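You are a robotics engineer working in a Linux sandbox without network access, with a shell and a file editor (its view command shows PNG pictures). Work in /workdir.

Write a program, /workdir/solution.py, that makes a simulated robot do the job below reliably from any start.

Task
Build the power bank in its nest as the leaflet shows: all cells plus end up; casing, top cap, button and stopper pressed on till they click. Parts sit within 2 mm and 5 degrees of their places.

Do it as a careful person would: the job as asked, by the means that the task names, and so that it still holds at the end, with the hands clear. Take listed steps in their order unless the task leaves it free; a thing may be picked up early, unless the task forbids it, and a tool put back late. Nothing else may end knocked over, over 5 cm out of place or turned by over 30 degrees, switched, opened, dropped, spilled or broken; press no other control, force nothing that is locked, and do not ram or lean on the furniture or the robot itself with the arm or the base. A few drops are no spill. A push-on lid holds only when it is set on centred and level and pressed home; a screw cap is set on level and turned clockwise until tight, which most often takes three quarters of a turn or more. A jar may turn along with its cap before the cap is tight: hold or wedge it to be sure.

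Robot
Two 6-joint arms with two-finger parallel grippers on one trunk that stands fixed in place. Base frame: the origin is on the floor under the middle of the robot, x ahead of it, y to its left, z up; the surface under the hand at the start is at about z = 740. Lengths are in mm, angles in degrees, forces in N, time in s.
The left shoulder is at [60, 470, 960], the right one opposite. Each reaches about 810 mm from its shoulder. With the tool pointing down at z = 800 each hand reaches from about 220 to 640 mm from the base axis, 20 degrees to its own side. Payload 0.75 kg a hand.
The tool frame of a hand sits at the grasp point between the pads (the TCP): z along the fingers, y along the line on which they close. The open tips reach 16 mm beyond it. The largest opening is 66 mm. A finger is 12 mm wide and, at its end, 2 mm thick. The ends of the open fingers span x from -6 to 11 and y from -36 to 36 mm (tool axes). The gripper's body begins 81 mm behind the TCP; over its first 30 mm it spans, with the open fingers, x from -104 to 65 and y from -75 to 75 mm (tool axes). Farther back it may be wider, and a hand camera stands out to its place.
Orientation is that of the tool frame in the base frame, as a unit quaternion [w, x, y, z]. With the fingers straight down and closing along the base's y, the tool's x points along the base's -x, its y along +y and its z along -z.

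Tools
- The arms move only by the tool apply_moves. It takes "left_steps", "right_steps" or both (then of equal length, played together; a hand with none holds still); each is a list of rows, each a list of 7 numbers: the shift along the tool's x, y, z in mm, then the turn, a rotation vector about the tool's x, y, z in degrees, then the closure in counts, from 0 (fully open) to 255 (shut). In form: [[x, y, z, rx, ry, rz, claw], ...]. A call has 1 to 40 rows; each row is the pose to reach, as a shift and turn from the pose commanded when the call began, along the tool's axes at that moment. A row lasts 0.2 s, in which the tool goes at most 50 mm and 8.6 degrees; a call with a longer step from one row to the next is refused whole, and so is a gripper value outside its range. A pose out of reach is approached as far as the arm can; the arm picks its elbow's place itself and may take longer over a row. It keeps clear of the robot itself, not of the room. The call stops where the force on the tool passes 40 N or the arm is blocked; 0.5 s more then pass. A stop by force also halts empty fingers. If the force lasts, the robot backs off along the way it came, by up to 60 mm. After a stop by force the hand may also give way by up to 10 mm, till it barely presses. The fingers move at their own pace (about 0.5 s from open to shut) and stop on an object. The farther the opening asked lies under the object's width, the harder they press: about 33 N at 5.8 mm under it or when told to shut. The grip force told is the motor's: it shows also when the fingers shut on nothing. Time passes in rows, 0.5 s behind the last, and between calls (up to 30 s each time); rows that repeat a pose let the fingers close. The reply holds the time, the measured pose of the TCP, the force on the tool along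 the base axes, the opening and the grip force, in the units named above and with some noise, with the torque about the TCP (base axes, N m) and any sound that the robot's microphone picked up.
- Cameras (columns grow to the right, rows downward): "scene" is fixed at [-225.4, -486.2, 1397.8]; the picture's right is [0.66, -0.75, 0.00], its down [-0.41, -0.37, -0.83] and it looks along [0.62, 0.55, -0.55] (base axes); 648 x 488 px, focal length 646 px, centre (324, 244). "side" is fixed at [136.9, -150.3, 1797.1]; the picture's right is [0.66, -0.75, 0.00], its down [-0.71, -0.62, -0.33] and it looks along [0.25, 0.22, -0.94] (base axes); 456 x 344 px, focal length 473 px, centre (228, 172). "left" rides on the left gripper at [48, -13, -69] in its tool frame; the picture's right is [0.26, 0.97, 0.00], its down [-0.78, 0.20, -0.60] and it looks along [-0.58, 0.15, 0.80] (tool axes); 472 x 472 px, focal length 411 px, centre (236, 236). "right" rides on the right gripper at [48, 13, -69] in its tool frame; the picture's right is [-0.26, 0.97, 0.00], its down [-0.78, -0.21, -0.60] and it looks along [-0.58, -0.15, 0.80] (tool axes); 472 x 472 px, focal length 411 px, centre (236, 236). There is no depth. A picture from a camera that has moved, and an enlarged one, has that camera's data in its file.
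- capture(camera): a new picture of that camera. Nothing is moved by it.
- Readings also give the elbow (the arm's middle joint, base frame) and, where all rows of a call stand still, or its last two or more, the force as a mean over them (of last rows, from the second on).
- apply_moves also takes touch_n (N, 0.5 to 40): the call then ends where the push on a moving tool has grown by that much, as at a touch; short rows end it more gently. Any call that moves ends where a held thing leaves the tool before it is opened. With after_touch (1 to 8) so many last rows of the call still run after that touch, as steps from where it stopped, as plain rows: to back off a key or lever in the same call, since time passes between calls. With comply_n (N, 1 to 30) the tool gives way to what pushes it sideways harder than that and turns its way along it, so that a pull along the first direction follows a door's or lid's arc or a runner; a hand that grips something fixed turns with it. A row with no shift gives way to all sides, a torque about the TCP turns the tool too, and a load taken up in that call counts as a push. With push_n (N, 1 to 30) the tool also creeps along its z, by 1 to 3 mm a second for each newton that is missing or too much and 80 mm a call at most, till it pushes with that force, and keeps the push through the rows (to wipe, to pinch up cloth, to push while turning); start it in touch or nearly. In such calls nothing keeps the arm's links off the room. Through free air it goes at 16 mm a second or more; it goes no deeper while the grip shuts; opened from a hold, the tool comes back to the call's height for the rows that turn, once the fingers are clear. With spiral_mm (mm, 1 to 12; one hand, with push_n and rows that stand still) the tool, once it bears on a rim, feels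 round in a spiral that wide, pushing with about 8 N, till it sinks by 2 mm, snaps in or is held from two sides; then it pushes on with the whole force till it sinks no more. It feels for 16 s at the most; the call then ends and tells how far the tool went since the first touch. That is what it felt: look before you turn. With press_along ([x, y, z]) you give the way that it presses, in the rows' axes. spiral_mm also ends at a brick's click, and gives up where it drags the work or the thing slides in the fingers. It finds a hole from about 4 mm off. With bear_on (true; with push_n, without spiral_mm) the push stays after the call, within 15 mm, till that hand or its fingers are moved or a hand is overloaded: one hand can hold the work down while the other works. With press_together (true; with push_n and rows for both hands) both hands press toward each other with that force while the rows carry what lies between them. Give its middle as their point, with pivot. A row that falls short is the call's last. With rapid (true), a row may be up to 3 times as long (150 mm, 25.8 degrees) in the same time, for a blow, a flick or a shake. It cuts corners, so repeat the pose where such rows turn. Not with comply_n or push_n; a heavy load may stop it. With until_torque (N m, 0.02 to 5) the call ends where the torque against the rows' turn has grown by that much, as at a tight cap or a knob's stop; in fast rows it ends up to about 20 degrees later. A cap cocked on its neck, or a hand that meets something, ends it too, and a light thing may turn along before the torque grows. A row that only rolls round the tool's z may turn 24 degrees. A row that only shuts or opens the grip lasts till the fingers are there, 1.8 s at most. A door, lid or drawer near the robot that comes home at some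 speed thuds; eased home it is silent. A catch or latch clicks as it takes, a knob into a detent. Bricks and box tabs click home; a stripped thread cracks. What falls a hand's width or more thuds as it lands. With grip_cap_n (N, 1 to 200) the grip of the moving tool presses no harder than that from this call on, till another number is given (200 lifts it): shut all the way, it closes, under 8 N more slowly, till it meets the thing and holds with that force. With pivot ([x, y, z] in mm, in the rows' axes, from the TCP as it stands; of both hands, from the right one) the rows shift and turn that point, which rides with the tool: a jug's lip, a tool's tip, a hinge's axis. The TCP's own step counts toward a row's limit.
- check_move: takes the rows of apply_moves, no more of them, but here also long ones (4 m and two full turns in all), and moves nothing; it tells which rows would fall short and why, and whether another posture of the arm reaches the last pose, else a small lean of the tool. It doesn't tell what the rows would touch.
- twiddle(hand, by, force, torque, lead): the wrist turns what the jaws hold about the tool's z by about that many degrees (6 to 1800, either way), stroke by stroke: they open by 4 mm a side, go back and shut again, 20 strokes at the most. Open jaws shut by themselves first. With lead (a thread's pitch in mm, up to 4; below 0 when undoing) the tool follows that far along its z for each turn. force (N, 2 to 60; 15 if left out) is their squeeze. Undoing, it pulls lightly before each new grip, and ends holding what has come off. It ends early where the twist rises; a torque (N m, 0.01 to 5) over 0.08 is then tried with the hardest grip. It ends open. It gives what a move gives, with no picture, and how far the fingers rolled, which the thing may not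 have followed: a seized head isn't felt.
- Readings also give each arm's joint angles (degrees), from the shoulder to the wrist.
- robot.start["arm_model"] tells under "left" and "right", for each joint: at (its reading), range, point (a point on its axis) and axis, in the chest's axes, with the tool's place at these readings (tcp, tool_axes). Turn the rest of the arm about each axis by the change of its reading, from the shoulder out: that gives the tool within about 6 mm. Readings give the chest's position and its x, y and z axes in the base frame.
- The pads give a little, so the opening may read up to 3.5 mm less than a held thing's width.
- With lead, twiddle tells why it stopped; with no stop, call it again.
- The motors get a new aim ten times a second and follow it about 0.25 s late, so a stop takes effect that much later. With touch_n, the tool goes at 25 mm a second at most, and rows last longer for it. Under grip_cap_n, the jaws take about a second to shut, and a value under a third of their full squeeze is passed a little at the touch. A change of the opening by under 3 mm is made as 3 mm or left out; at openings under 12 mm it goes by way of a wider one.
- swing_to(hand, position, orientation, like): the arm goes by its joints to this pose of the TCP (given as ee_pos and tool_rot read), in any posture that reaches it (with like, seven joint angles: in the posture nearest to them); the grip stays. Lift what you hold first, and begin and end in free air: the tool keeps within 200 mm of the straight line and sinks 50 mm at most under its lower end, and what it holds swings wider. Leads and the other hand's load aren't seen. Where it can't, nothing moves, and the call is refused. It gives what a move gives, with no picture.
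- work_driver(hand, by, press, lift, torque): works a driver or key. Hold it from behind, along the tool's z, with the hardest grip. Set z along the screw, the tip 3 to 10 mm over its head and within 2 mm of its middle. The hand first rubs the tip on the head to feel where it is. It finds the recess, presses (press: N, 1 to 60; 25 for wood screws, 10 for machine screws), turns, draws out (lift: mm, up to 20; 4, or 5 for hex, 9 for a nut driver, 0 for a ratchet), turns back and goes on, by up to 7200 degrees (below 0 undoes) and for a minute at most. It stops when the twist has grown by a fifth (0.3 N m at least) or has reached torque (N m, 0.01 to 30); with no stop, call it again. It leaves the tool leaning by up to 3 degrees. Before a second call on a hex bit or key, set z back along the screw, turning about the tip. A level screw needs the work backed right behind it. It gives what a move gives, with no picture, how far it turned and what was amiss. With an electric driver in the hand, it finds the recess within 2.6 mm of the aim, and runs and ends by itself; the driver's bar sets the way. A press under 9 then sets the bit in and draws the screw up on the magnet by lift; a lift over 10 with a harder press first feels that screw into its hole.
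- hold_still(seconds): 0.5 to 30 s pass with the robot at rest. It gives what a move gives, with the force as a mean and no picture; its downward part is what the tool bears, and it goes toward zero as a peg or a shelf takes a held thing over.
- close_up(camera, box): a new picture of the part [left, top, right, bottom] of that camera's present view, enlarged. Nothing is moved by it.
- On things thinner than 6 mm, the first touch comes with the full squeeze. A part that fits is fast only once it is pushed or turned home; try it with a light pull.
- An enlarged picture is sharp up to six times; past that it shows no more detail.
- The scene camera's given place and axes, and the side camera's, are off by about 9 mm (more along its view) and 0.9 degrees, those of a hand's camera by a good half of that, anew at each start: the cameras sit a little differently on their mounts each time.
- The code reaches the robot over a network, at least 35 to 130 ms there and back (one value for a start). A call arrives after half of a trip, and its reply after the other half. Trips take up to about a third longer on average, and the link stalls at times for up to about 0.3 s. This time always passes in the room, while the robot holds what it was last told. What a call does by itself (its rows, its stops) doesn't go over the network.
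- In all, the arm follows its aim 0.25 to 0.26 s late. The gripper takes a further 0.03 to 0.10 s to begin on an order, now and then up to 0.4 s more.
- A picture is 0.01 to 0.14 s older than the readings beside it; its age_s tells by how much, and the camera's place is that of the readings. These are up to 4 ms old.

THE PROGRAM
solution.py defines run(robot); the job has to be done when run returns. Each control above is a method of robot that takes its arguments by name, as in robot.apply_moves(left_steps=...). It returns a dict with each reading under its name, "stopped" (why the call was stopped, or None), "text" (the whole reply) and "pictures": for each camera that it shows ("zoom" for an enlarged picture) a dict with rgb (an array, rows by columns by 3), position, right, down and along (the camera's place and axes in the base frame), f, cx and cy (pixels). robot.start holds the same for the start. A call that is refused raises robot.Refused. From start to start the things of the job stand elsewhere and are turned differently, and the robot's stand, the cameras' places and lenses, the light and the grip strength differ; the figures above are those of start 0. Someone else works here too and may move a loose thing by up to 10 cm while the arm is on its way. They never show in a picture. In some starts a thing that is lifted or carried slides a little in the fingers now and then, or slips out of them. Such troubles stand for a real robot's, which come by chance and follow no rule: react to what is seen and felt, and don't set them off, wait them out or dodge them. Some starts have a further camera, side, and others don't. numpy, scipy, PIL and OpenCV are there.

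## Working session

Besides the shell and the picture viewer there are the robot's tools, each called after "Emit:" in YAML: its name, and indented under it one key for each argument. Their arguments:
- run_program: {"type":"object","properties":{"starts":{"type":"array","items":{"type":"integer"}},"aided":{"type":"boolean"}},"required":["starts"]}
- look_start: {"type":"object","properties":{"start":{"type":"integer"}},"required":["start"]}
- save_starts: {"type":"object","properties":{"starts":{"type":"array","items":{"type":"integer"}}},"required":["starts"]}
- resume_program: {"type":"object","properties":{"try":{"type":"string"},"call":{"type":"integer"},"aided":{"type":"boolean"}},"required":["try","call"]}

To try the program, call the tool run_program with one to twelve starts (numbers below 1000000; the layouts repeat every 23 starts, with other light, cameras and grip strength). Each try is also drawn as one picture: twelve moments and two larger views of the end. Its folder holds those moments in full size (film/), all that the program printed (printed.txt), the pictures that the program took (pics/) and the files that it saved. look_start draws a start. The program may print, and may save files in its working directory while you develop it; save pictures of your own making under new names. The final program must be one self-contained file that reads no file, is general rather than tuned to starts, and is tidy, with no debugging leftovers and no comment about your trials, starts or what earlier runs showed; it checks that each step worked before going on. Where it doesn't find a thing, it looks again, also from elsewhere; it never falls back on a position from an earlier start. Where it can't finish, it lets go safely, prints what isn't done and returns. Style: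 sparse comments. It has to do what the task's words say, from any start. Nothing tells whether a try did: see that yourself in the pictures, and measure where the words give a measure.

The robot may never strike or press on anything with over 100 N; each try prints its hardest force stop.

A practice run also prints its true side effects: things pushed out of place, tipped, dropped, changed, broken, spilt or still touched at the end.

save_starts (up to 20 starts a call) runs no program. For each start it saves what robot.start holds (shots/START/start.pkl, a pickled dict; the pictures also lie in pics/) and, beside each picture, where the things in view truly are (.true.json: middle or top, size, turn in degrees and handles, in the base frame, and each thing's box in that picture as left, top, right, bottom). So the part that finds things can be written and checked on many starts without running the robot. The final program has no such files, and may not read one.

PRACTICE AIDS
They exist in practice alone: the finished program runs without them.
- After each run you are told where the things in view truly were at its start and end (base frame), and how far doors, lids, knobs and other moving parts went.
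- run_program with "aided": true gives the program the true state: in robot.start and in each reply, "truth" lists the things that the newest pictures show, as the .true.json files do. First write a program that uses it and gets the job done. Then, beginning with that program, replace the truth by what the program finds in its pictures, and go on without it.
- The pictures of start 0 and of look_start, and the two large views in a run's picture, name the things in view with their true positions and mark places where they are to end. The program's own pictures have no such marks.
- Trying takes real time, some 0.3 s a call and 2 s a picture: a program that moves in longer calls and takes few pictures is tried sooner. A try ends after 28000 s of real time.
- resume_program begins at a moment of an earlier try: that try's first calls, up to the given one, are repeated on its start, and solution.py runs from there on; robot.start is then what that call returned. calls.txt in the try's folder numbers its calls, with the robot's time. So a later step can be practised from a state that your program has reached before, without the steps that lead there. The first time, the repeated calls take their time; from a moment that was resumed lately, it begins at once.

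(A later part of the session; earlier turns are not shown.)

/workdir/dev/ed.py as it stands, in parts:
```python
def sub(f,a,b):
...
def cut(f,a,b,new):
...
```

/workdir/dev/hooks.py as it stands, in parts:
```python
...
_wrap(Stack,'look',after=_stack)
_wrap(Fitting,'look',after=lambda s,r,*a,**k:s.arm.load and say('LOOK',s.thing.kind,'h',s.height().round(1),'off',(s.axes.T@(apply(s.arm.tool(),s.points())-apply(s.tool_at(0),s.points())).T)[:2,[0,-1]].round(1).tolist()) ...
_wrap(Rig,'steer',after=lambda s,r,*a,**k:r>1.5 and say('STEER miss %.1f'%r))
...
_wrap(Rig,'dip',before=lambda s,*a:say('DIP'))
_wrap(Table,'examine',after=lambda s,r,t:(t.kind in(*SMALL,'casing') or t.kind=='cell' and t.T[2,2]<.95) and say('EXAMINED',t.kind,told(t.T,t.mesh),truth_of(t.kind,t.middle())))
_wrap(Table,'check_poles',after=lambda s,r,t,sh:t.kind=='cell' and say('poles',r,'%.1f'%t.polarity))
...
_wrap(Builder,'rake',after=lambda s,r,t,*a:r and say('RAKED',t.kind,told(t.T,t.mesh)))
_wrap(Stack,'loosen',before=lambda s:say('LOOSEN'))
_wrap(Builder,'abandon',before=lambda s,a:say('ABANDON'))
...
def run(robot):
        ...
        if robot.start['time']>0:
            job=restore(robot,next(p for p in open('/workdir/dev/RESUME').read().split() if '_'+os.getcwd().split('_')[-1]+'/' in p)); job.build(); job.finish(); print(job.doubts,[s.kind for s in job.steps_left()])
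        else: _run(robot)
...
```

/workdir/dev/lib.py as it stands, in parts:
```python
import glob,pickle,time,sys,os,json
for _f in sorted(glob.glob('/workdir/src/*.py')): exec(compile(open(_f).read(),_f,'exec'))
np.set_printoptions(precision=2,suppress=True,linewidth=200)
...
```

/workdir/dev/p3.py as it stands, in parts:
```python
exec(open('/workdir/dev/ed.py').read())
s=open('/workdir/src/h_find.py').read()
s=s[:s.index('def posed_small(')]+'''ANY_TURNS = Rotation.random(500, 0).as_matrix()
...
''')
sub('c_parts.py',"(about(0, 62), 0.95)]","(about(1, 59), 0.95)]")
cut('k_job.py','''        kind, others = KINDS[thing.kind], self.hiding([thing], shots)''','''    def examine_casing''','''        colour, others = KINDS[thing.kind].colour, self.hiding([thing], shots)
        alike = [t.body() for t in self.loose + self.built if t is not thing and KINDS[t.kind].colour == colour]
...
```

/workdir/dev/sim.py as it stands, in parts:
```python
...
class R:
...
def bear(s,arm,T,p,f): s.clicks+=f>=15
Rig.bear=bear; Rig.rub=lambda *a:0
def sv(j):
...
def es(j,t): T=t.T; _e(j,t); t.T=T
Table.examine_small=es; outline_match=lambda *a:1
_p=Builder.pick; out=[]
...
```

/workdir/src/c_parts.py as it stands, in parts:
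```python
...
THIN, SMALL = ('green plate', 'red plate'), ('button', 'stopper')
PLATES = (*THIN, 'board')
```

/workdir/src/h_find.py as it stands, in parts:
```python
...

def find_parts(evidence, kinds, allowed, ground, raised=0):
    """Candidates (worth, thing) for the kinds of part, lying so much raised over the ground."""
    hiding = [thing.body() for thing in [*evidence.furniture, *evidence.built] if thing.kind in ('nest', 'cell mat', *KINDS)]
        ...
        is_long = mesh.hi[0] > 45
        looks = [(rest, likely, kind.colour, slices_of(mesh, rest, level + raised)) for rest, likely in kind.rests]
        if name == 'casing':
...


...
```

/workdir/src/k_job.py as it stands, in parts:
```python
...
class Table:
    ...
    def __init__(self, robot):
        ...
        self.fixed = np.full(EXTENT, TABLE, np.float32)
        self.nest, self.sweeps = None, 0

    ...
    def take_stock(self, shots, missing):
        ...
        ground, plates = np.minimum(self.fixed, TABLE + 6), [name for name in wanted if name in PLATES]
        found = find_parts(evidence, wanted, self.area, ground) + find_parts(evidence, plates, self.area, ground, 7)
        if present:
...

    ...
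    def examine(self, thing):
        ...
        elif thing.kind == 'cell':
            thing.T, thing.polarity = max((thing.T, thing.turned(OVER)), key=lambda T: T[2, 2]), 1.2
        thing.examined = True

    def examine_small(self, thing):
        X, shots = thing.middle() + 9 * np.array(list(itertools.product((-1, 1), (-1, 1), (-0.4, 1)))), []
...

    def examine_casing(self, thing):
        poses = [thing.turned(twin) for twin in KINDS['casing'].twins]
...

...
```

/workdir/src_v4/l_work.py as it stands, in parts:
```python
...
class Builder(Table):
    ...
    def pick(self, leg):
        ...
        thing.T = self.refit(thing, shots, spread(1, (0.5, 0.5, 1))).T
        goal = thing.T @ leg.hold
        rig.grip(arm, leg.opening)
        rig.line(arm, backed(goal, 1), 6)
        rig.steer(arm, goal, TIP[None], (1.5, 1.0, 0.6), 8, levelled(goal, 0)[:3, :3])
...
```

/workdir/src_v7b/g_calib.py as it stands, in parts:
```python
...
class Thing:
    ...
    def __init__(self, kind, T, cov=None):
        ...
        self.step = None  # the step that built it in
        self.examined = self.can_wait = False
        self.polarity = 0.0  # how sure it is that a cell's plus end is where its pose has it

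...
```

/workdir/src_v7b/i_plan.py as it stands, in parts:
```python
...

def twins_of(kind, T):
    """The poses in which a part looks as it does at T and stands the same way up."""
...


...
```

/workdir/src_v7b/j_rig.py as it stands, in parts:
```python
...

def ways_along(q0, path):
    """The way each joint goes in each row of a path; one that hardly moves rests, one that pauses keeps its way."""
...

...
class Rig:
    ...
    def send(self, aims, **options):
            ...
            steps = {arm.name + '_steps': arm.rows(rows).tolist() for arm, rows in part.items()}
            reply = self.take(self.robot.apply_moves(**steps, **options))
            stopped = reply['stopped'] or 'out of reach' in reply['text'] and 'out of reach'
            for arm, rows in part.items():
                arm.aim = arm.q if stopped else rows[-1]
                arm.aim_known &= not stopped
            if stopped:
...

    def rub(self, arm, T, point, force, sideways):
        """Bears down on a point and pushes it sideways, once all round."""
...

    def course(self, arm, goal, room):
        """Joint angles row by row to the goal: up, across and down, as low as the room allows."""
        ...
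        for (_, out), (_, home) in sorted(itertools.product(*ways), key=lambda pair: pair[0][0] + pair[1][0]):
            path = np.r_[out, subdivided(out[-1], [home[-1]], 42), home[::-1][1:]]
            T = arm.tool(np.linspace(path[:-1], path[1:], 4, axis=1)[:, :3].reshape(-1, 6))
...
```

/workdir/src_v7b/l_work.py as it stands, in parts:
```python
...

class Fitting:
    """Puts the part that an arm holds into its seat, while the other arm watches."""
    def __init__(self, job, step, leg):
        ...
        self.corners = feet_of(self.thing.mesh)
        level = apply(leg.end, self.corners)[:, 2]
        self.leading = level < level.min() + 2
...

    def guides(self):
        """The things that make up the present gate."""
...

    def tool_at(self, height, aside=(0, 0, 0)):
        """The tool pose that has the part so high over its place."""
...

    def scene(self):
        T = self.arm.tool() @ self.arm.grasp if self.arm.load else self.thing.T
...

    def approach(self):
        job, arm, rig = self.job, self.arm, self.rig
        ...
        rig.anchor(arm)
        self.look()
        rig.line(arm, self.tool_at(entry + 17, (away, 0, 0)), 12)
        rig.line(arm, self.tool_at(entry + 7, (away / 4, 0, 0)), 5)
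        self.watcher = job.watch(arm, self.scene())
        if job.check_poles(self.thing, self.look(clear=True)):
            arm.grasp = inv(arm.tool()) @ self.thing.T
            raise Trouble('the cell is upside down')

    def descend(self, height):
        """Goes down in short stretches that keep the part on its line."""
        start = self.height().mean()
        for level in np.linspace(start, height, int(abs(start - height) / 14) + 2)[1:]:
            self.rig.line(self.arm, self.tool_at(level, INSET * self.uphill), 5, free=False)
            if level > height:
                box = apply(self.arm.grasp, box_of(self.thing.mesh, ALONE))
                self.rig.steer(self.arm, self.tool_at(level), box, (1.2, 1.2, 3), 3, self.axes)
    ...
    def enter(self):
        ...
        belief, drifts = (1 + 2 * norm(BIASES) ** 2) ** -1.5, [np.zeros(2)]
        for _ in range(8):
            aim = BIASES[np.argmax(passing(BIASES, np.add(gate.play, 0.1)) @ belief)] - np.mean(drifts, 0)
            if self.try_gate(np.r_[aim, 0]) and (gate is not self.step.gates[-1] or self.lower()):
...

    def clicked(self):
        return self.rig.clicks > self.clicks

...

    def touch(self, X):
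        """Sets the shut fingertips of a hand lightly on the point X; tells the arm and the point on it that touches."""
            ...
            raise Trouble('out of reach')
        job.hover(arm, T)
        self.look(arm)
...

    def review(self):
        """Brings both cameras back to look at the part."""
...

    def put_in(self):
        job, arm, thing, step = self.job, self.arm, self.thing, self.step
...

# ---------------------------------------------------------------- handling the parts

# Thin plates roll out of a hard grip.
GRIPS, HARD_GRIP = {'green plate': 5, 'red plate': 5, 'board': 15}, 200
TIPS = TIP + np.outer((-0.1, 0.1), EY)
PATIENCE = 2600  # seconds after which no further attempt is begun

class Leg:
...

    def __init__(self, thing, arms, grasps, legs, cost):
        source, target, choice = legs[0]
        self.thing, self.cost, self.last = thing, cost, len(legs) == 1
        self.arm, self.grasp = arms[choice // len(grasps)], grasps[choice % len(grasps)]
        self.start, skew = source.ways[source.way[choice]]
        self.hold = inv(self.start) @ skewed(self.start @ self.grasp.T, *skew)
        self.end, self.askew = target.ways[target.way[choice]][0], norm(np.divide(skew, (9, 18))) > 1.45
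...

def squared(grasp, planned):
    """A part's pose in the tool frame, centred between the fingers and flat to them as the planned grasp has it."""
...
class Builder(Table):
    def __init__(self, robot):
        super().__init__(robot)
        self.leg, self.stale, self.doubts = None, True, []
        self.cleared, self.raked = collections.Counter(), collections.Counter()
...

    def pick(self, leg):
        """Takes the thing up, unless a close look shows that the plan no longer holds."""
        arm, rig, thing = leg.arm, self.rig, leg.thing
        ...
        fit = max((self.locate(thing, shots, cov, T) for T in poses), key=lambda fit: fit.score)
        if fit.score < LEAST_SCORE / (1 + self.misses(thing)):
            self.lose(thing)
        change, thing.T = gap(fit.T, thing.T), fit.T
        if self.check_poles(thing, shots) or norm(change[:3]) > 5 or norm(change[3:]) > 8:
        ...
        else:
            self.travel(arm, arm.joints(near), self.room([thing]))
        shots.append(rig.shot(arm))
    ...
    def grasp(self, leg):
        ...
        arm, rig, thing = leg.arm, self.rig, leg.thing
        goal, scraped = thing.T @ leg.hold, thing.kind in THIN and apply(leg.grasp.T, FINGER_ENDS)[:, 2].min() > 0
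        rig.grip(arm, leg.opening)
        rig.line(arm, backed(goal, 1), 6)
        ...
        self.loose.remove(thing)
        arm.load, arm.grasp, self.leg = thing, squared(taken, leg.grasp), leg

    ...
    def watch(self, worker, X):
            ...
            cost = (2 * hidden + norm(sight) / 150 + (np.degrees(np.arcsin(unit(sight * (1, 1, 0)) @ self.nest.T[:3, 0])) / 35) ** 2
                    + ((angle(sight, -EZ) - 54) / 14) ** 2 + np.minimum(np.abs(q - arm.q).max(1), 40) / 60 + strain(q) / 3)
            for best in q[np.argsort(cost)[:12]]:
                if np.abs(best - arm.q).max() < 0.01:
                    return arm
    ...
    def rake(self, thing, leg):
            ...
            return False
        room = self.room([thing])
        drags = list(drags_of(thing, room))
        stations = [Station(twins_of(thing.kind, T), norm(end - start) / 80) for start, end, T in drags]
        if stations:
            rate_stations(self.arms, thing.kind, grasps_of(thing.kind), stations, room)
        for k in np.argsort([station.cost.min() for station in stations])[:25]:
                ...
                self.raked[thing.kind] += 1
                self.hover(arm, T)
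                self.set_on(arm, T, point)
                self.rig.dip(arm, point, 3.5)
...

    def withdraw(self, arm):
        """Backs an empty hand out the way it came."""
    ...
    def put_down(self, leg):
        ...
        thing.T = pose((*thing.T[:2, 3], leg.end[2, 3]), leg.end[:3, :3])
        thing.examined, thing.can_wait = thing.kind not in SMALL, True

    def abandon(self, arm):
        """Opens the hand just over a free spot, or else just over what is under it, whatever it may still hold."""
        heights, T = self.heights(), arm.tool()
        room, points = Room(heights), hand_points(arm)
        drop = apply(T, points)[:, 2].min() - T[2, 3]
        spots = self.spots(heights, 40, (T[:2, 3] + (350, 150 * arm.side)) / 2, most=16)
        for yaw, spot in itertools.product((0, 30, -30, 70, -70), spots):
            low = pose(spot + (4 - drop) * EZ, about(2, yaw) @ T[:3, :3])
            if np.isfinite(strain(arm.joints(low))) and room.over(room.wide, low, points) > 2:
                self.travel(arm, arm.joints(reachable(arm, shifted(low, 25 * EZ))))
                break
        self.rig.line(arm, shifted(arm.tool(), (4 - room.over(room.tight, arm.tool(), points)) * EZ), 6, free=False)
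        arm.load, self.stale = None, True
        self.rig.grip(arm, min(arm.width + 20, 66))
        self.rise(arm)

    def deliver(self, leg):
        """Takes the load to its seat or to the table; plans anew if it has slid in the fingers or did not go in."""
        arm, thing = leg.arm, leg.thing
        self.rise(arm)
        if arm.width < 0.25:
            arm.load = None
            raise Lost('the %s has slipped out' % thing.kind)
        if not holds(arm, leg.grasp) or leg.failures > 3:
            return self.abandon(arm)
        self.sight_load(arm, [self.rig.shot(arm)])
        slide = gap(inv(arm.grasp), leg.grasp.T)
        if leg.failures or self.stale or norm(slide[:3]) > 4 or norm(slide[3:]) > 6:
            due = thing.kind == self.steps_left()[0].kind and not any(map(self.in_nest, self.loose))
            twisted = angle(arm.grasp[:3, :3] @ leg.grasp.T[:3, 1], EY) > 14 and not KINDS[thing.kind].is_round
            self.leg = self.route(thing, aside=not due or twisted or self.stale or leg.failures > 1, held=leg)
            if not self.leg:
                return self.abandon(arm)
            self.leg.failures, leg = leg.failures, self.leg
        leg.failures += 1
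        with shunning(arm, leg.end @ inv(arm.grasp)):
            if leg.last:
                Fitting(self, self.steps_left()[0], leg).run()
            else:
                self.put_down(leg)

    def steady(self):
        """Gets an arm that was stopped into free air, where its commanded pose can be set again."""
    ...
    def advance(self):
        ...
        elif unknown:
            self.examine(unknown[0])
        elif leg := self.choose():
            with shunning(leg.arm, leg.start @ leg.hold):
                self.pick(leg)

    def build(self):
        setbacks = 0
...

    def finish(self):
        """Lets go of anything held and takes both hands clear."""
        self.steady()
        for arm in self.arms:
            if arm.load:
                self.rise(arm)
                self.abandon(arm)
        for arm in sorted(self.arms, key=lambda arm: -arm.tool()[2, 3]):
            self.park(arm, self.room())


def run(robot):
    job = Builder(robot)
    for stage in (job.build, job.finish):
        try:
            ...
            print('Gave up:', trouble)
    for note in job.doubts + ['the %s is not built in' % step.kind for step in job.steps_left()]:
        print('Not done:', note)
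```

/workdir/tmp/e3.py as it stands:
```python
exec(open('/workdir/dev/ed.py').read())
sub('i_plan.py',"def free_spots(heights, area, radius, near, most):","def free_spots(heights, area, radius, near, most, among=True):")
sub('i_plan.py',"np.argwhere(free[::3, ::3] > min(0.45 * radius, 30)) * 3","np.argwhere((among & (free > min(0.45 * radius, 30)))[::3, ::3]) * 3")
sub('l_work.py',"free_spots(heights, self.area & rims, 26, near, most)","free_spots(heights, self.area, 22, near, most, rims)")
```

```bash
cd /workdir; cp -r src src_v7b; cat > tmp/e1.py <<'EOF'
exec(open('/workdir/dev/ed.py').read())
L='l_work.py'
s=open('/workdir/src/'+L).read()
def piece(a,b):
    i=s.index(a); return s[i:s.index(b,i+1)]
guides=piece("    def guides(self):","    def tool_at(self")
scene_look=piece("    def scene(self):","    def approach(self):")
rest=piece("    def clicked(self):","    def put_in(self):")
seating='''class Seating:
    """Sees to it that a part which lies at its seat is all the way in."""

    def __init__(self, job, step, thing):
        self.job, self.rig, self.step, self.thing = job, job.rig, step, thing
        self.place, self.axes, self.gate = job.seat(step), job.nest.T[:3, :3], step.gates[0]
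        self.stack, self.corners = Stack(job, self.place[:3, 3] + self.gate.height * EZ), feet_of(thing.mesh)
        self.arm = self.watcher = self.sight = None
        job.clicks = min(job.clicks, job.rig.clicks)

'''+guides+scene_look+rest+'''    def complete(self):
        if not self.clicked():
            self.check()
        for _ in range(3 * self.step.clicks):
            if not self.clicked():
                presser, point = self.touch(apply(self.thing.T, (0, 0, self.thing.mesh.hi[2])))
                self.press(presser, point)
                self.job.withdraw(presser)
        if self.step.clicks and not self.clicked():
            self.give_up('does not click')

    def work(self):
        self.thing.tried = True
        self.review()
        self.complete()

    def run(self):
        job, thing = self.job, self.thing
        try:
            self.work()
        except Trouble:
            job.vain_sights += [] if self.sight is None else [self.sight]
            raise
        finally:
            self.stack.place(0 * self.stack.mean)
        thing.T, thing.step = self.place, self.step
        job.loose.remove(thing)
        job.built.append(thing)
        job.clicks, job.vain_sights = self.rig.clicks, []


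'''
for p in (guides,scene_look,rest): sub(L,p,'')
cut(L,'class Fitting:','        level = apply(leg.end',seating+'''class Fitting(Seating):
    """Puts the part that an arm holds into its seat, while the other arm watches."""

    def __init__(self, job, step, leg):
        super().__init__(job, step, leg.thing)
        self.leg, self.arm = leg, leg.arm
''')
cut(L,'    def put_in(self):','\n\n# ---------------------------------------------------------------- handling','''    def work(self):
        self.approach()
        for self.gate in self.step.gates:
            self.descend(self.gate.height + 3)
            self.enter()
        is_casing = self.thing.kind == 'casing'
        for _ in range(2 * is_casing):
            if not self.clicked():
                self.press(self.arm, self.points().mean(0))
        if is_casing and not self.clicked():
            raise Trouble('the casing does not click')
        self.job.let_go(self.arm, self.leg.release, push_on=is_casing)
        self.stack.jog(self.arm)
        self.complete()
''')
sub(L,'return self.rig.clicks > self.clicks','return self.step.clicks and self.rig.clicks > self.job.clicks')
cut(L,'    def review(self):','    def complete(self):','''    def call_watcher(self):
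        self.watcher = self.job.watch(self.arm, self.scene())
        if self.watcher:
            self.sight = self.scene().mean(0) - (self.watcher.tool() @ self.watcher.lens())[:3, 3]

    def review(self):
        """Brings both cameras to look at the part."""
        self.arm, T, _ = self.fingertip(apply(self.thing.T, (0, 0, self.thing.mesh.hi[2])))
        self.job.look_over(self.arm, self.thing, inv(self.thing.T) @ T)
        self.call_watcher()

    def give_up(self, reason):
        """Leaves the part to be taken out again."""
        self.thing.tried, self.thing.examined = True, self.thing.kind not in SMALL
        raise Trouble('the %s %s' % (self.thing.kind, reason))

    def check(self):
        """Makes sure that the part let go lies in its seat, or ready to be pressed home."""
        limit = self.step.gates[-1].height - 1.2 if self.step.clicks else 1.8
        for nudges_left in range(3, -1, -1):
            off = self.seen()
            if off[:, 2].max() < limit or self.clicked():
                return
            if not nudges_left or len(self.corners) == 1 or norm(off).max() > 12:
                self.give_up('is not in its seat')
            self.settle(off)
            self.review()

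''')
cut(L,'    def touch(self, X):','        job.hover(arm, T)','''    def fingertip(self, X):
        cost, *way = self.job.fingertip([X], self.axes, Room(self.job.heights(), np.full(EXTENT, TABLE, np.float32)))
        if not np.isfinite(cost):
            raise Trouble('out of reach')
        return way

    def touch(self, X):
        """Sets the shut fingertips of a hand lightly on the point X; tells the arm and the point on it that touches."""
        job, (arm, T, point) = self.job, self.fingertip(X)
''')
sub(L,"        self.watcher = job.watch(arm, self.scene())\n","        self.call_watcher()\n")
sub(L,"for _ in range(8):\n            aim","for _ in range(6):\n            aim")
# shove
sub(L,'''            self.look()
        return self.height().max() < inside
''','''            self.look()
        if gate.rub and self.height().min() < inside < self.height().max():
            self.shove(gate.rub)
        return self.height().max() < inside

    def shove(self, force):
        """Pushes a part that is in with one side toward that side, so that the other drops in too."""
        X, heights = apply(self.arm.tool(), self.points()), self.height()
        way = unit(np.linalg.lstsq((X - X.mean(0))[:, :2] @ self.axes[:2, :2] / self.thing.mesh.hi[:2], -heights, rcond=None)[0])
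        way = self.axes[:, :2] @ way
        forces = 1.3 * force * (way + np.outer((0, 0, 0.5, 0.5, -0.5, -0.5, 0), np.cross(EZ, way)))
        self.rig.push(self.arm, self.arm.tool(), self.points().mean(0), np.r_[forces, [(0, 0, 0)]] - 6 * EZ)
        self.stack.jog(self.arm)
        self.look()
''')
cut('j_rig.py','    def rub(self','    def course(','''    def push(self, arm, T, point, forces):
        self.send({arm: arm.pushing(T, point, forces)})

    def rub(self, arm, T, point, force, sideways):
        """Bears down on a point and pushes it sideways, once all round."""
        forces = np.roll(circle(2 * sideways, -force, n=8), int(2 * sideways), 0)
        self.push(arm, T, point, np.r_[forces, forces[:1], [-force * EZ]])

''')
# level carrying
sub('j_rig.py','subdivided(out[-1], [home[-1]], 42), home','across(arm, out[-1], home[-1], points), home')
sub('j_rig.py','def ways_along(','''def across(arm, q0, q1, points):
    """Joint angles row by row from q0 to q1; a load is kept from dipping on the way, and goes slowly if only pinched."""
    path = subdivided(q0, [q1], 26 if arm.load and arm.width < 3 else 42)
    if not arm.load:
        return path
    T = arm.tool(np.r_[[q0], path])
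    low = apply(T, points)[..., 2].min(1)
    lifted = arm.joints(reachable(arm, shifted(T, np.outer(np.maximum(np.linspace(low[0], low[-1], len(low)) - low, 0), EZ))))[1:]
    return lifted if np.all((np.abs(lifted - path) < 25) & (lifted > LOWER_LIMIT) & (lifted < UPPER_LIMIT)) else path


def ways_along(''')
sub('j_rig.py','''            reply = self.take(self.robot.apply_moves(**steps, **options))
''','''            try:
                reply = self.take(self.robot.apply_moves(**steps, **options))
            except self.robot.Refused as refusal:
                raise Trouble('a move was refused: %s' % refusal) from None
''')
sub('g_calib.py','self.examined = self.can_wait = False','self.examined = self.can_wait = False\n        self.tried = False  # whether it lies at its seat and would not go in from there')
# builder
sub(L,"self.leg, self.stale, self.doubts = None, True, []","self.leg, self.stale, self.clicks, self.vain_sights = None, True, 0, []")
sub(L,'''    for note in job.doubts + ['the %s is not built in' % step.kind for step in job.steps_left()]:
        print('Not done:', note)''','''    for step in job.steps_left():
        print('Not done: the %s is not built in' % step.kind)''')
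sub(L,"PATIENCE = 2600","PATIENCE = 2000")
sub(L,'''np.minimum(np.abs(q - arm.q).max(1), 40) / 60 + strain(q) / 3)
''','''np.minimum(np.abs(q - arm.q).max(1), 40) / 60 + strain(q) / 3
                    + sum(np.maximum(25 - angle(sight, vain), 0) / 8 for vain in self.vain_sights))
''')
sub(L,"arm.load, arm.grasp, self.leg = thing, squared(taken, leg.grasp), leg","arm.load, arm.grasp, self.leg, thing.tried = thing, squared(taken, leg.grasp), leg, False")
sub(L,'''        if fit.score < LEAST_SCORE / (1 + self.misses(thing)):
            self.lose(thing)
''','''        room = self.room([thing])
        floats = thing.kind not in PLATES and room.over(room.wide, fit.T, thing.mesh.skin) > 8
        if floats or fit.score < LEAST_SCORE / (1 + self.misses(thing)):
            self.lose(thing)
''')
sub(L,"self.travel(arm, arm.joints(near), self.room([thing]))","self.travel(arm, arm.joints(near), room)")
cut(L,'    def abandon(self, arm):','    def steady(self):','''    def abandon(self, arm):
        """Opens the hand just over a free spot, or else just over what is under it, whatever it may still hold."""
        heights, T = self.heights(), arm.tool()
        room, points = Room(heights), hand_points(arm)
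        drop = apply(T, points)[:, 2].min() - T[2, 3]
        spots = self.spots(heights, 40, (T[:2, 3] + (350, 150 * arm.side)) / 2, most=16)
        lows = [pose(spot + (4 - drop) * EZ, about(2, yaw) @ T[:3, :3]) for yaw in (0, 30, -30, 70, -70) for spot in spots]
        for low in [low for low in lows if np.isfinite(strain(arm.joints(low))) and room.over(room.wide, low, points) > 2][:3]:
            with contextlib.suppress(Trouble):
                self.steady()
                self.travel(arm, arm.joints(reachable(arm, shifted(low, 25 * EZ))))
                break
        with contextlib.suppress(Trouble):
            self.rig.line(arm, shifted(arm.tool(), (4 - room.over(room.tight, arm.tool(), points)) * EZ), 6, free=False)
        self.drop(arm)
        self.rig.grip(arm, min(arm.width + 20, 66))
        self.rise(arm)

    def drop(self, arm):
        """Notes that the load has left the hand and may lie any way up."""
        self.fallen.add(arm.load.kind)
        arm.load, self.stale = None, True

    def deliver(self, leg):
        """Takes the load to its seat or to the table; plans anew if it has slid in the fingers or did not go in."""
        arm, thing = leg.arm, leg.thing
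        leg.failures += 1
        if arm.width > 0.25 and leg.failures < 6:
            self.rise(arm)
        if arm.width < 0.25:
            return self.drop(arm)
        if not holds(arm, leg.grasp) or leg.failures > 4:
            return self.abandon(arm)
        self.sight_load(arm, [self.rig.shot(arm)])
        slide = gap(inv(arm.grasp), leg.grasp.T)
        if leg.failures > 1 or self.stale or norm(slide[:3]) > 4 or norm(slide[3:]) > 6:
            due = thing.kind == self.steps_left()[0].kind and not any(map(self.in_nest, self.loose))
            twisted = angle(arm.grasp[:3, :3] @ leg.grasp.T[:3, 1], EY) > 14 and not KINDS[thing.kind].is_round
            anew = self.route(thing, aside=not due or twisted or self.stale or leg.failures > 2, held=leg)
            if not anew:
                return self.abandon(arm)
            anew.failures, self.leg, leg = leg.failures, anew, anew
        with shunning(arm, leg.end @ inv(arm.grasp)):
            if leg.last:
                Fitting(self, self.steps_left()[0], leg).run()
            else:
                self.put_down(leg)

    def at_seat(self, thing):
        """Whether the part whose turn it is lies in or on its seat already."""
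        step = self.steps_left()[0]
        if thing.kind != step.kind or thing.kind == 'casing' or thing.tried:
            return False
        off = min((gap(thing.T, T) for T in twins_of(thing.kind, self.seat(step))), key=lambda off: norm(off[3:]))
        return norm(off[:2]) < 3 and off[2] < step.gates[-1].height + 2 and norm(off[3:]) < 14

''')
sub(L,'''            self.examine(unknown[0])
''','''            self.examine(unknown[0])
        elif thing := next(filter(self.at_seat, self.loose), None):
            Seating(self, self.steps_left()[0], thing).run()
        elif thing := next(filter(is_upset, self.loose), None):
            self.set_upright(thing)
''')
sub(L,'''        elif leg := self.choose():
            with shunning(leg.arm, leg.start @ leg.hold):
                self.pick(leg)
''','''        elif leg := self.choose():
            self.fetch(leg)
''')
sub(L,'''    def pick(self, leg):
''','''    def fetch(self, leg):
        with shunning(leg.arm, leg.start @ leg.hold):
            self.pick(leg)

    def pick(self, leg):
''')
cut(L,'    def finish(self):','\n\ndef run(robot)','''    def finish(self):
        """Lets go of anything held and takes both hands clear."""
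        for arm in sorted(self.arms, key=lambda arm: (not arm.load, -arm.tool()[2, 3])) * 2:
            with contextlib.suppress(Trouble):
                self.steady()
                if arm.load:
                    self.abandon(arm)
                self.park(arm, self.room())
''')
# fallen parts
sub(L,'''        goal, scraped = thing.T @ leg.hold, thing.kind in THIN and apply(leg.grasp.T, FINGER_ENDS)[:, 2].min() > 0
''','''        goal = thing.T @ leg.hold
        scraped = thing.kind in THIN and (is_upset(thing) or apply(leg.grasp.T, FINGER_ENDS)[:, 2].min() > 0)
''')
cut(L,"                self.hover(arm, T)\n                self.set_on","    def withdraw(self",'''                self.drag(arm, T, point, end - start)
                thing.T = moved
                return True
        return False

    def drag(self, arm, T, point, way):
        self.hover(arm, T)
        self.set_on(arm, T, point)
        self.rig.dip(arm, point, 3.5)
        self.stale = True
        self.rig.line(arm, shifted(arm.tool(), way - 3.5 * EZ), 4, free=False)
        self.rig.line(arm, shifted(arm.tool(), 25 * EZ), 6, free=False)

    def set_upright(self, thing):
        """Tips a long part over if it lies on its side; one that lies upside down is stood on end so that it topples."""
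        heights, kind = self.heights([thing]), thing.kind
        if thing.T[2, 2] > -0.5:
            way = -18 * unit(thing.T[:3, 2] * (1, 1, 0))
            start = np.r_[thing.middle()[:2], box_of(*thing.body())[:, 2].max()] + way / 9
            cost, arm, T, point = self.fingertip([start, start + way], thing.T[:3, :3], Room(heights))
            if np.isfinite(cost):
                self.drag(arm, T, point, way)
                return self.loose.remove(thing)
        else:
            flat = [station.ways[0][0] for station in stations_at(kind, self.spots(heights, 58, thing.middle()[:2], most=12), heights)]
            ends = [Station([sloped(kind, T @ pose((36 * end, 0, 0)), (0, 72 * end, 0)) for end in (-1, 1) for T in twins_of(kind, P)])
                    for P in flat]
            start, grasps = Station(twins_of(kind, thing.T), skews=ASKEW), turning_grasps(kind)
            rate_stations(self.arms, kind, grasps, [start, *ends], Room(heights))
            cost, legs = min((cheapest_route(start, [], end) for end in ends), key=lambda route: route[0], default=(0, []))
            if legs:
                return self.fetch(Leg(thing, self.arms, grasps, legs * 2, cost))
        if not self.rake(thing, None):
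            self.lose(thing)

''')
sub(L,'''        thing.examined, thing.can_wait = thing.kind not in SMALL, True
''','''        thing.examined, thing.can_wait = thing.kind not in SMALL, True
        self.stale |= is_upset(thing)
''')
sub(L,'''def squared(''','''def is_upset(thing):
    return thing.kind in FLAT and thing.T[2, 2] < 0.5


def squared(''')
sub('c_parts.py',"PLATES = (*THIN, 'board')","PLATES, HOLDERS = (*THIN, 'board'), ('black holder', 'orange holder')\nFLAT = (*PLATES, *HOLDERS, 'bottom cap', 'top cap')")
sub('i_plan.py','def twins_of(','''def turning_grasps(kind):
    """Steeply leaning grasps near the ends of a long part that lies upside down."""
    mesh = SHAPES[kind]
    return [Grasp(np.array([along, 0, mesh.hi[2] - foot - 5 * abs(np.sin(np.radians(lean)))]), OVER @ facing @ about(1, lean),
                  0, 2 * mesh.hi[1], abs(along) / 30 + foot / 4, last=False)
            for facing, lean, along, foot in itertools.product(FACINGS, (-52, -48, -45, 45, 48, 52), (-38, -24, 24, 38), (0.6, 3))
            if foot < mesh.hi[2] - 8 or foot < 1]


def twins_of(''')
K='k_job.py'
sub(K,"self.nest, self.sweeps = None, 0","self.nest, self.sweeps, self.fallen = None, 0, set()")
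sub(K,'''            thing.T, thing.polarity = max((thing.T, thing.turned(OVER)), key=lambda T: T[2, 2]), 1.2
''','''            thing.T, thing.polarity = max((thing.T, thing.turned(OVER)), key=lambda T: T[2, 2]), 1.2
        elif thing.kind in self.fallen:
            self.examine_fallen(thing)
''')
sub(K,'''    def examine_casing(self''','''    def examine_fallen(self, thing):
        shots, fits = [], []
        for _ in range(2):
            shots += filter(None, [self.close_look(box_of(*thing.body()), (20, 52), unlike=shots, distances=(190, 290))])
        cov = spread(3, (6, 3, 3), thing.T[:3, :3])
        for roll, spin in itertools.product(range(0, 360, 180 if thing.kind in THIN else 90), (0, 180)):
            if shots and (not spin or len(KINDS[thing.kind].twins) == 1):
                fit = self.refit(thing, shots, cov, thing.turned(about(0, roll) @ about(2, spin)))
                if thing.kind != 'black holder' or fit.T[2, 2] > -0.5:
                    fits.append((fit.score * (1 if fit.T[2, 2] > 0.5 else 0.8), fit.T))
        thing.T = max(fits, key=lambda pair: pair[0], default=(0, thing.T))[1]

    def examine_casing(self''')
sub(K,"found = find_parts(evidence, wanted, self.area, ground) + find_parts(evidence, plates, self.area, ground, 7)",
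 "found = find_parts(evidence, wanted, self.area, ground, 0, self.fallen) + find_parts(evidence, plates, self.area, ground, 7)")
H='h_find.py'
sub(H,"def find_parts(evidence, kinds, allowed, ground, raised=0):\n    \"\"\"Candidates (worth, thing) for the kinds of part, lying so much raised over the ground.\"\"\"",
 "def find_parts(evidence, kinds, allowed, ground, raised=0, fallen=()):\n    \"\"\"Candidates (worth, thing) for the kinds of part, lying so much raised over the ground; fallen ones may lie any way up.\"\"\"")
sub(H,"        looks = [(rest, likely, kind.colour, slices_of(mesh, rest, level + raised)) for rest, likely in kind.rests]",
"        rests = kind.rests + [(OVER, 0.8), (ON_SIDE, 0.7)][:2 - (name in THIN)] * (name in fallen and name in FLAT)\n        looks = [(rest, likely, kind.colour, slices_of(mesh, rest, level + raised)) for rest, likely in rests]")
# hooks
D='/workdir/dev/hooks.py'
sub(D,"_wrap(Fitting,'look',after=lambda s,r,*a,**k:s.arm.load and","_wrap(Seating,'look',after=lambda s,r,*a,**k:s.arm.load and")
for n in ('seen','press','settle','run'): sub(D,"_wrap(Fitting,'%s'"%n,"_wrap(Seating,'%s'"%n)
sub(D,"_wrap(Stack,'loosen'","_wrap(Fitting,'shove',before=lambda s,f:say('SHOVE',s.thing.kind))\n_wrap(Seating,'work',before=lambda s:say('SEATING',s.thing.kind))\n_wrap(Builder,'drop',before=lambda s,a:say('TROUBLE DROPPED',a.load.kind))\n_wrap(Builder,'set_upright',before=lambda s,t:say('TROUBLE UPSET',t.kind,told(t.T,t.mesh)))\n_wrap(Stack,'loosen'")
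sub(D,"(t.kind in(*SMALL,'casing') or","(t.kind in(*SMALL,'casing',*s.fallen) or")
sub(D,"print(job.doubts,[","print([")
EOF
python3 tmp/e1.py && dev/b.sh; sed -i 's/^def es(j,t):.*/def es(j,t): pass/; s/; outline_match=lambda \*a:1//; s/^Rig.bear=bear; Rig.rub=lambda \*a:0/Rig.bear=bear; Rig.push=lambda *a:0/' dev/sim.py; cat dev/lib.py | head -40; cat dev/st.py
```

```text
3140 solution.py
import glob,pickle,time,sys,os,json
for _f in sorted(glob.glob('/workdir/src/*.py')): exec(compile(open(_f).read(),_f,'exec'))
np.set_printoptions(precision=2,suppress=True,linewidth=200)
def load(n): return pickle.load(open('/workdir/tmp/'+n+'.pkl','rb'))
def overlay(view,bodies,others=(),sc=2,g=0.6,crop=True,pad=15,size=None):
    X,u,n,st,_=visible_edges(view,list(bodies),list(others),1500)
    im=np.ascontiguousarray(view.rgb[...,::-1]); im=(255*(im/255.)**g).astype(np.uint8)
    lo=np.zeros(2,int)
    if crop and len(u):
        lo=np.maximum(u.min(0)-pad,0).astype(int); hi=np.minimum(u.max(0)+pad,view.size).astype(int); im=im[lo[1]:hi[1],lo[0]:hi[0]]
    if size: sc=size/max(im.shape[:2])
    im=cv2.resize(im,None,fx=sc,fy=sc,interpolation=cv2.INTER_CUBIC)
    if len(u):
        o,s=edge_candidates(view,u,n,st,3); ok=(s*np.exp(-.5*(o/.8)**2)).max(1)>.3
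        for p,k in zip((u-lo)*sc,ok):
            x,y=int(p[0]),int(p[1]); im[max(y-1,0):y+1,max(x-1,0):x+1]=(0,255,0) if k else (0,0,255)
    return im
def label(im,t): cv2.putText(im,t,(3,12),0,.45,(0,255,255),1); return im
def sheet(ims,cols,out='/workdir/tmp/m1.png'):
    rows=[]
    for i in range(0,len(ims),cols):
        r=ims[i:i+cols]; h=max(a.shape[0] for a in r)
        rows.append(np.hstack([np.pad(a,((0,h-a.shape[0]+2),(0,2),(0,0))) for a in r]))
    w=max(a.shape[1] for a in rows)
    cv2.imwrite(out,np.vstack([np.pad(a,((0,0),(0,w-a.shape[1]),(0,0))) for a in rows]))
def rectify(view,T,z,xr,yr,s,grid=5,g=0.6):
    u=(np.arange(xr[0]*s,xr[1]*s)+.5)/s; v=(np.arange(yr[1]*s,yr[0]*s,-1)-.5)/s
    X=apply(T,np.stack(np.broadcast_arrays(u[None],v[:,None],z),-1))
    q=(view.project(X)-.5).astype(np.float32)
    im=cv2.remap(np.ascontiguousarray(view.rgb[...,::-1]),q[...,0],q[...,1],cv2.INTER_CUBIC); im=(255*(im/255.)**g).astype(np.uint8); o=im.copy()
    for a in range(int(np.ceil(xr[0]/grid))*grid,int(xr[1]),grid):
        x=int((a-xr[0])*s); cv2.line(o,(x,0),(x,9999),(0,0,255),1); [cv2.putText(k,str(a),(x+1,10),0,.35,(255,0,0),1) for k in(im,o)]
    for a in range(int(np.ceil(yr[0]/grid))*grid,int(yr[1]),grid):
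        x=int((yr[1]-a)*s); cv2.line(o,(0,x),(9999,x),(0,0,255),1); [cv2.putText(k,str(a),(0,x-1),0,.35,(255,0,0),1) for k in(im,o)]
    return cv2.addWeighted(im,.75,o,.25,0)
I4=np.eye(4)
def survey(s):
    f=glob.glob('/workdir/runs/01[678]_start%d/survey.pkl'%s)[0]
    st,P,L=pickle.load(open(f,'rb'))
    for p in P: p['pic']['rgb']=cv2.imdecode(p['pic']['rgb'],1)
exec(open('/workdir/dev/lib.py').read())
import gzip
class _G(dict):
    pass
def restore(path):
    class U(pickle.Unpickler):
        def persistent_load(s,p): return {'c':lambda:globals()[p[1]],'r':lambda:None,'m':lambda:SHAPES[p[1]],'s':lambda:STEPS[p[1]],'z':lambda:None}[p[0]]()
    return U(gzip.open(path)).load()
```

```bash
cd /workdir; python3 - <<'EOF'
exec(open('/workdir/dev/ed.py').read())
L='l_work.py'
sub(L,'''        self.thing, self.cost, self.last = thing, cost, len(legs) == 1
        self.arm, self.grasp = arms[choice // len(grasps)], grasps[choice % len(grasps)]
''','''        self.arm, self.grasp = arms[choice // len(grasps)], grasps[choice % len(grasps)]
        self.thing, self.cost, self.last = thing, cost, len(legs) == 1 and self.grasp.last
''')
sub(L,"grasps, legs * 2, cost","grasps, legs, cost")
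EOF
export OMP_NUM_THREADS=1; (printf "%s\n" 1 7 | timeout 200 xargs -P2 -n1 python3 dev/sim.py 2>&1 | cut -c1-600 | tail -20); grep -n "TROUBLE\|PICK orange\|STOCK" runs/037_start87/log.txt | cut -c1-220 | head -20; ls runs/037_start87/st | tr '\n' ' '
```

```text
1 storR*(8) botpL(3) greeL(3) blarL(4) cellL(3) cellR(4) cellR(4) cellR(3) cellR(3) orarL(3) redeR(4) boadR(4) casgL*(5) casgL(3) toppL(5) butnL(3) storL(3) | calls 382 sim 647 pics 170 cpu 15
7 storL*(7) casgL*(7) botpL(3) greeL(3) blarL(3) cellL(3) cellL(3) cellR(4) cellR(3) cellR*(7) cellR(3) orarL(3) redeR(4) boadR(4) casgL(3) toppR*(5) toppL(3) butnL(3) storL(3) | calls 409 sim 708 pics 180 cpu 37
23:[44] STOCK 15 red plate [ 499 -233  754] 1; green plate [395 236 754] 2; top cap [ 412 -415  745] 1; cell [ 567 -387  773] 0; stopper [ 355 -124  751] 3; board [ 443 -228  758] 2; orange holder [326  60 748] 1; cell [
38:[60] TROUBLE Lost('the button is not where it was') in ['pick', 'lose']
46:[79] STOCK 15 red plate [ 499 -233  754] 0; cell [ 642 -280  772] 0; cell [ 386 -139  779] 0; green plate [395 236 754] 0; board [ 444 -228  758] 0; cell [ 567 -387  773] 0; cell [341 -17 772] 0; top cap [ 412 -415  7
50:[84] TROUBLE Lost('the button is not where it was') in ['examine', 'examine_small', 'lose']
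58:[103] STOCK 15 red plate [ 499 -233  754] 0; cell [ 386 -139  779] 0; stopper [ 354 -124  752] 0; cell [ 567 -387  773] 0; cell [ 642 -280  772] 0; top cap [ 412 -415  745] 1; cell [341 -17 772] 0; cell [ 537 -285  77
74:[119] TROUBLE Lost('the button is not where it was') in ['pick', 'grasp', 'lose']
82:[138] STOCK 15 red plate [ 499 -233  754] 0; green plate [395 236 754] 0; cell [ 567 -387  773] 0; cell [ 642 -280  772] 0; cell [ 386 -139  779] 0; black holder [468  73 745] 1; cell [ 537 -285  778] 0; board [ 444 -
448:[419] PICK orange holder right cost 5.3 last at [12.   0.   6.3] z [-0.26  0.   -0.97] 35.7 35.7
464:[434] TROUBLE Trouble('the arm was stopped: stopped in row 7 (right hand): the held thing left the tool; the commanded pose is now the measured one') in ['approach', 'travel', 'follow', 'send']
466:[435] TROUBLE Lost('the orange holder has slipped out') in ['deliver']
477:[458] STOCK 7 red plate [ 499 -233  754] 0; board [ 444 -228  758] 0; top cap [ 412 -415  745] 1; stopper [ 354 -124  752] 0; casing [625 296 758] 88; orange holder [427  33 753] 2; button [ 620 -117  744] 42
478:[458] PICK orange holder left cost 3.8 last at [12.   0.   4.6] z [-0.42  0.   -0.91] 35.7 35.7
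648:[599] TROUBLE Trouble('the orange holder does not go in') in ['deliver', 'run', 'put_in', 'enter']
804:[727] TROUBLE Trouble('the orange holder does not go in') in ['deliver', 'run', 'put_in', 'enter']
817:[738] PICK orange holder right cost 2.9 last at [0. 0. 5.] z [-0.5   0.   -0.87] 35.7 35.7
968:[862] TROUBLE Trouble('the orange holder does not go in') in ['deliver', 'run', 'put_in', 'enter']
0000.pkl 0044.pkl 0048.pkl 0053.pkl 0055.pkl 0060.pkl 0079.pkl 0084.pkl 0103.pkl 0108.pkl 0119.pkl 0138.pkl 0143.pkl 0146.pkl 0156.pkl 0179.pkl 0188.pkl 0220.pkl 0229.pkl 0252.pkl 0263.pkl 0284.pkl 0296.pkl 0319.pkl 0330.pkl 0354.pkl 0365.pkl 0388.pkl 0399.pkl 0419.pkl 0431.pkl 0434.pkl 0435.pkl 0458.pkl 0467.pkl 0599.pkl 0727.pkl 0738.pkl 0749.pkl 0862.pkl 
```

```bash
cd /workdir; sed -n 40,90p dev/lib.py; sed -n 478,490p runs/037_start87/log.txt | cut -c1-200; ls runs/037_start87/shots | sed -n '/04[56]/p' | tr '\n' ' '
```

```text
    for p in P: p['pic']['rgb']=cv2.imdecode(p['pic']['rgb'],1)
    return st,P
def shots_of(s):
    st,P=survey(s); A=[Arm(n,st) for n in('left','right')]; S=[]
    for p in P:
        k=int(p['arm']=='right'); A[k].q=p['q'][k]; A[k].width=p['w']; S.append(Shot(p['pic'],A[k])); S[-1].tag=p['tag']
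    T={}
    for p in P:
        for t in p['truth']: T[(t['name'],tuple(t['centre']))]=t
    return A,S,list(T.values())
KIND={'bottom cap':'bottom cap','green contact plate':'green plate','black cell holder':'black holder','round cell':'cell','orange cell holder':'orange holder','red contact plate':'red plate','control board':'board','outer casing':'casing','top cap':'top cap','power button':'button','dust stopper':'stopper'}
def calibrated(s,verbose=False):
    A,S,T=shots_of(s)
    F=[(sh,sight_nest(sh)) for sh in S[:12]]; F=[x for x in F if x[1]]
    nest=Thing('nest',levelled(max(F,key=lambda x:x[1].score)[1].T,750))
    G=[Sighting(sh,nest,f) for sh,f in F]; anch={nest:(nest.T,spread((100,100,.2),(.05,.05,20)))}
    calibrate(A,G,anch); sc=[]
    for sh in S[12:]:
        sh.place(); f=sight_nest(sh,nest); sc.append(f.score if f else 0)
        if f: G.append(Sighting(sh,nest,f)); calibrate(A,G,anch)
    for sh in S: sh.place()
    if verbose: print(s,'nest',nest.T[:2,3],'sc',np.array(sc),'misfit',np.array([g.misfit for g in G]).round(0))
    return A,S,T,nest,G,anch
def cached(s):
    f='/workdir/tmp/cal%d.pkl'%s
    A,S,T=shots_of(s)
    if not os.path.exists(f):
        A2,_,_,nest,G,anch=calibrated(s); pickle.dump(([(a.error,a.doubt) for a in A2],nest.T,nest.cov),open(f,'wb'))
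    E,NT,NC=pickle.load(open(f,'rb'))
    for a,e in zip(A,E): a.error,a.doubt=e
    for sh in S: sh.place()
    return A,S,T,Thing('nest',NT,NC)
def layout(s):
    A,S,T,nest=cached(s)
    D=[Thing(k,X) for k,X in pickle.load(open('/workdir/tmp/det%d.pkl'%s,'rb'))]
    F=[d for d in D if d.kind not in KINDS]; L=[d for d in D if d.kind in KINDS]
    for p in L:
        t=min([t for t in T if KIND.get(t['name'])==p.kind],key=lambda t:norm(p.middle()-t['centre']))
        if p.kind in('button','stopper'): p.T=resting(p.mesh,about(2,t['yaw'])@about(0,t['tilt']),*p.middle()[:2],t['foot_top_z'][0])
        if p.kind=='casing':
            p.T=max((p.T@centred(p.mesh)@pose(R=R)@inv(centred(p.mesh)) for R in KINDS['casing'].twins),key=lambda X:-X[2,1]+X[2,2]+about(2,t['yaw'])[:,0]@X[:3,0])
        if p.kind in('green plate','red plate','board'): p.T=levelled(p.T,753); F.append(Thing('riser',p.T))
    return A,S,T,nest,F,L
def rec(run,call):
    d=pickle.load(open(glob.glob('/workdir/runs/%s/shots/%04d.pkl'%(run,call))[0],'rb'))
    v=Shot.__new__(Shot); v.rgb=cv2.imdecode(d['rgb'],1); v.f,v.centre,v.T=d['f'],d['centre'],d['T']; v.size=np.array(v.rgb.shape[1::-1])
    F=[(m,T) for a in d['fingers'] for m,T in zip(FINGERS.values(),a)]; v.fingers=lambda:F; v.d=d; v.masks={}; v.balance=np.ones(3,np.float32)
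    v.all=[(k,T) for k,T in d['things']+d['load']]
    v.near=lambda kind,X=None:min((T for k,T in v.all if k==kind),key=lambda T:norm(T[:3,3]-(X if X is not None else [T2 for k2,T2 in v.all if k2=='nest'][0][:3,3])))
    v.others=lambda T0:[(SHAPES[k],T) for k,T in v.all if T is not T0 and k not in('leaflet','box','narrow mat','riser') and norm(T[:3,3]-T0[:3,3])<130]
    return v
[458] PICK orange holder left cost 3.8 last at [12.   0.   4.6] z [-0.42  0.   -0.91] 35.7 35.7
   459 t707 l n19 [426.8, 39.1, 847.3] F [-4.7, 4.7, 0.5] w 65.8 0.1 
   460 t708 l n0 [427.3, 39.1, 847.8] F [-2.8, 1.2, -1.5] w 65.8 0.1 
[461] locate orange holder s0.42 n388 moved [ 0.2 -0.   1.  -0.9  0.5  0.1] [427.8  33.2 754.2] yaw 111.2 tilt 1.6 TRUE [428, 31, 748] yaw -69 tilt 180
   462 t710 l n6 [420.8, 66.8, 789.6] F [1.7, -1.9, 2.5] w 65.8 0.0 
   464 t712 l n1 [420.6, 66.6, 789.7] F [0.8, -1.2, -0.5] w 35.7 0.1 
   465 t713 l n5 [424.7, 56.8, 770.8] F [-3.2, 4.1, 2.2] w 35.7 0.0 
   466 t714 l n1 [424.0, 57.8, 768.0] F [3.7, -3.5, -0.1] w 35.7 0.0 
   467 t715 l n1 [424.0, 58.2, 768.0] F [-2.2, 3.1, 0.1] w 20.6 33.0 {'grip_cap_n': 200}
[467] GRIPPED 20.6 33.0 want 21.7
   468 t716 l n5 [424.6, 57.7, 794.5] F [-1.1, 0.5, -3.8] w 20.6 33.1 
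[469] locate orange holder s0.38 n202 moved [ 0.2 -0.5 -0.6  0.4  0.2 -0.2] [429.3  32.8 780.6] yaw 111.0 tilt 1.5 TRUE [430, 31, 775] yaw -69 tilt 179
   470 t719 l n10 [460.2, 1.4, 867.4] F [1.2, -0.9, 3.4] w 20.6 33.3 
0046.pkl 0451.pkl 0452.pkl 0454.pkl 0455.pkl 0457.pkl 0458.pkl 0461.pkl 0463.pkl 0469.pkl 
```

```bash
cd /workdir; cat > dev/t_fallen.py <<'EOF'
exec(open('/workdir/dev/lib.py').read())
import re
for run in sys.argv[1:]:
    lines=open('/workdir/runs/%s/log.txt'%run).read().split('\n')
    for i,l in enumerate(lines):
        m=re.match(r'\[(\d+)\] PICK (.*?) (left|right)',l)
        if not m or m[2] not in FLAT: continue
        loc=next((x for x in lines[i+1:i+12] if 'locate '+m[2] in x),None)
        if not loc: continue
        c=int(re.match(r'\[(\d+)',loc)[1]); v=rec(run,c); kind=m[2]; T0=v.near(kind); t=Thing(kind,T0)
        tr=re.search(r'TRUE \[(\d+), (-?\d+), (\d+)\] yaw (-?\d+) tilt (\d+)',loc); 
        floor=int(tr[3])-t.mesh.hi[2]/2 if tr else T0[2,3]
        out=[]
        for roll,spin in itertools.product(range(0,360,180 if kind in THIN else 90),(0,180)):
            if spin and len(KINDS[kind].twins)>1: continue
            T=t.turned(about(0,roll)@about(2,spin)); T=shifted(T,(floor-apply(T,t.mesh.skin)[:,2].min())*EZ)
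            f=fit_part([v],t.mesh,T,spread((3,3,1),(6,3,3),T0[:3,:3]),v.others(T0))
            out.append('%d:%.2f/%d(%d)'%(roll,f.score,f.points,angle(f.T[:3,2],EZ)))
        print(run[-2:],c,kind,'tilt',tr and tr[5],*out)
EOF
export OMP_NUM_THREADS=1; ls -d runs/037*; (timeout 250 python3 dev/t_fallen.py 037_start87 037_start86 > tmp/a.txt 2>&1 & timeout 250 python3 dev/t_fallen.py 037_start90 037_start77 > tmp/b.txt 2>&1; wait); cat tmp/a.txt tmp/b.txt | cut -c1-200 | tail -40
```

```text
runs/037_start72
runs/037_start77
runs/037_start78
runs/037_start81
runs/037_start84
runs/037_start85
runs/037_start86
runs/037_start87
runs/037_start88
runs/037_start89
runs/037_start90
runs/037_start91
87 146 bottom cap tilt 16 0:0.63/382(15) 90:0.27/215(92) 180:0.57/279(164) 270:0.31/267(74)
87 149 bottom cap tilt 16 0:0.38/376(3) 90:0.43/165(110) 180:0.41/315(159) 270:0.27/211(67)
87 183 green plate tilt 0 0:0.93/486(2) 180:0.95/323(178)
87 224 black holder tilt 0 0:0.66/463(1) 90:0.36/378(59) 180:0.67/461(178) 270:0.33/381(119)
87 423 orange holder tilt 0 0:0.67/359(3) 90:0.51/173(87) 180:0.48/313(175) 270:0.42/115(101)
87 461 orange holder tilt 180 0:0.36/385(2) 90:0.29/146(85) 180:0.70/310(179) 270:0.53/166(91)
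87 742 orange holder tilt 180 0:0.51/366(1) 90:0.29/201(76) 180:0.67/302(179) 270:0.25/247(80)
86 80 bottom cap tilt 0 0:0.80/276(1) 90:0.32/418(69) 180:0.73/235(177) 270:0.59/201(53)
86 114 green plate tilt 0 0:0.91/600(1) 180:0.94/334(178)
86 150 black holder tilt 6 0:0.55/476(5) 90:0.31/228(94) 180:0.54/476(174) 270:0.31/226(84)
86 390 orange holder tilt 0 0:0.69/367(2) 90:0.23/269(76) 180:0.36/320(175) 270:0.38/138(89)
86 425 red plate tilt 0 0:0.96/468(0) 180:0.97/305(179)
86 540 red plate tilt 16 0:0.67/468(16) 180:0.55/306(163)
86 574 red plate tilt 0 0:0.71/416(0) 180:0.59/263(178)
86 616 red plate tilt 0 0:0.42/423(7) 180:0.36/271(177)
86 619 red plate tilt 0 0:0.74/461(1) 180:0.68/283(176)
86 679 red plate tilt 0 0:0.42/343(2) 180:0.41/272(175)
86 682 red plate tilt 0 0:0.73/401(1) 180:0.75/213(178)
86 694 red plate tilt 0 0:0.81/452(3) 180:0.80/193(177)
86 733 red plate tilt 0 0:0.45/481(2) 180:0.42/298(177)
86 736 red plate tilt 0 0:0.83/417(3) 180:0.78/163(177)
86 774 red plate tilt 0 0:0.56/414(1) 180:0.43/270(178)
86 777 red plate tilt 0 0:0.74/346(3) 180:0.68/268(179)
86 816 red plate tilt 0 0:0.42/347(7) 180:0.44/268(177)
86 819 red plate tilt 0 0:0.54/382(7) 180:0.67/298(173)
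90 82 bottom cap tilt 0 0:0.86/272(1) 90:0.33/384(58) 180:0.68/227(176) 270:0.47/236(124)
90 116 green plate tilt 0 0:0.94/600(1) 180:0.97/336(179)
77 86 bottom cap tilt 0 0:0.92/215(1) 90:0.39/163(96) 180:0.67/315(178) 270:0.65/175(53)
77 123 green plate tilt 0 0:0.91/494(2) 180:0.86/230(178)
77 189 black holder tilt 3 0:0.67/479(4) 90:0.52/287(90) 180:0.67/479(176) 270:0.52/286(89)
77 460 orange holder tilt 0 0:0.74/364(3) 90:0.51/91(82) 180:0.52/305(175) 270:0.42/118(90)
77 494 red plate tilt 0 0:0.95/471(0) 180:0.94/309(178)
77 533 board tilt 0 0:0.83/486(0) 0:0.57/402(1) 90:0.20/413(80) 90:0.31/272(83) 180:0.76/296(174) 180:0.76/296(174) 270:0.22/432(78) 270:0.33/271(89)
```

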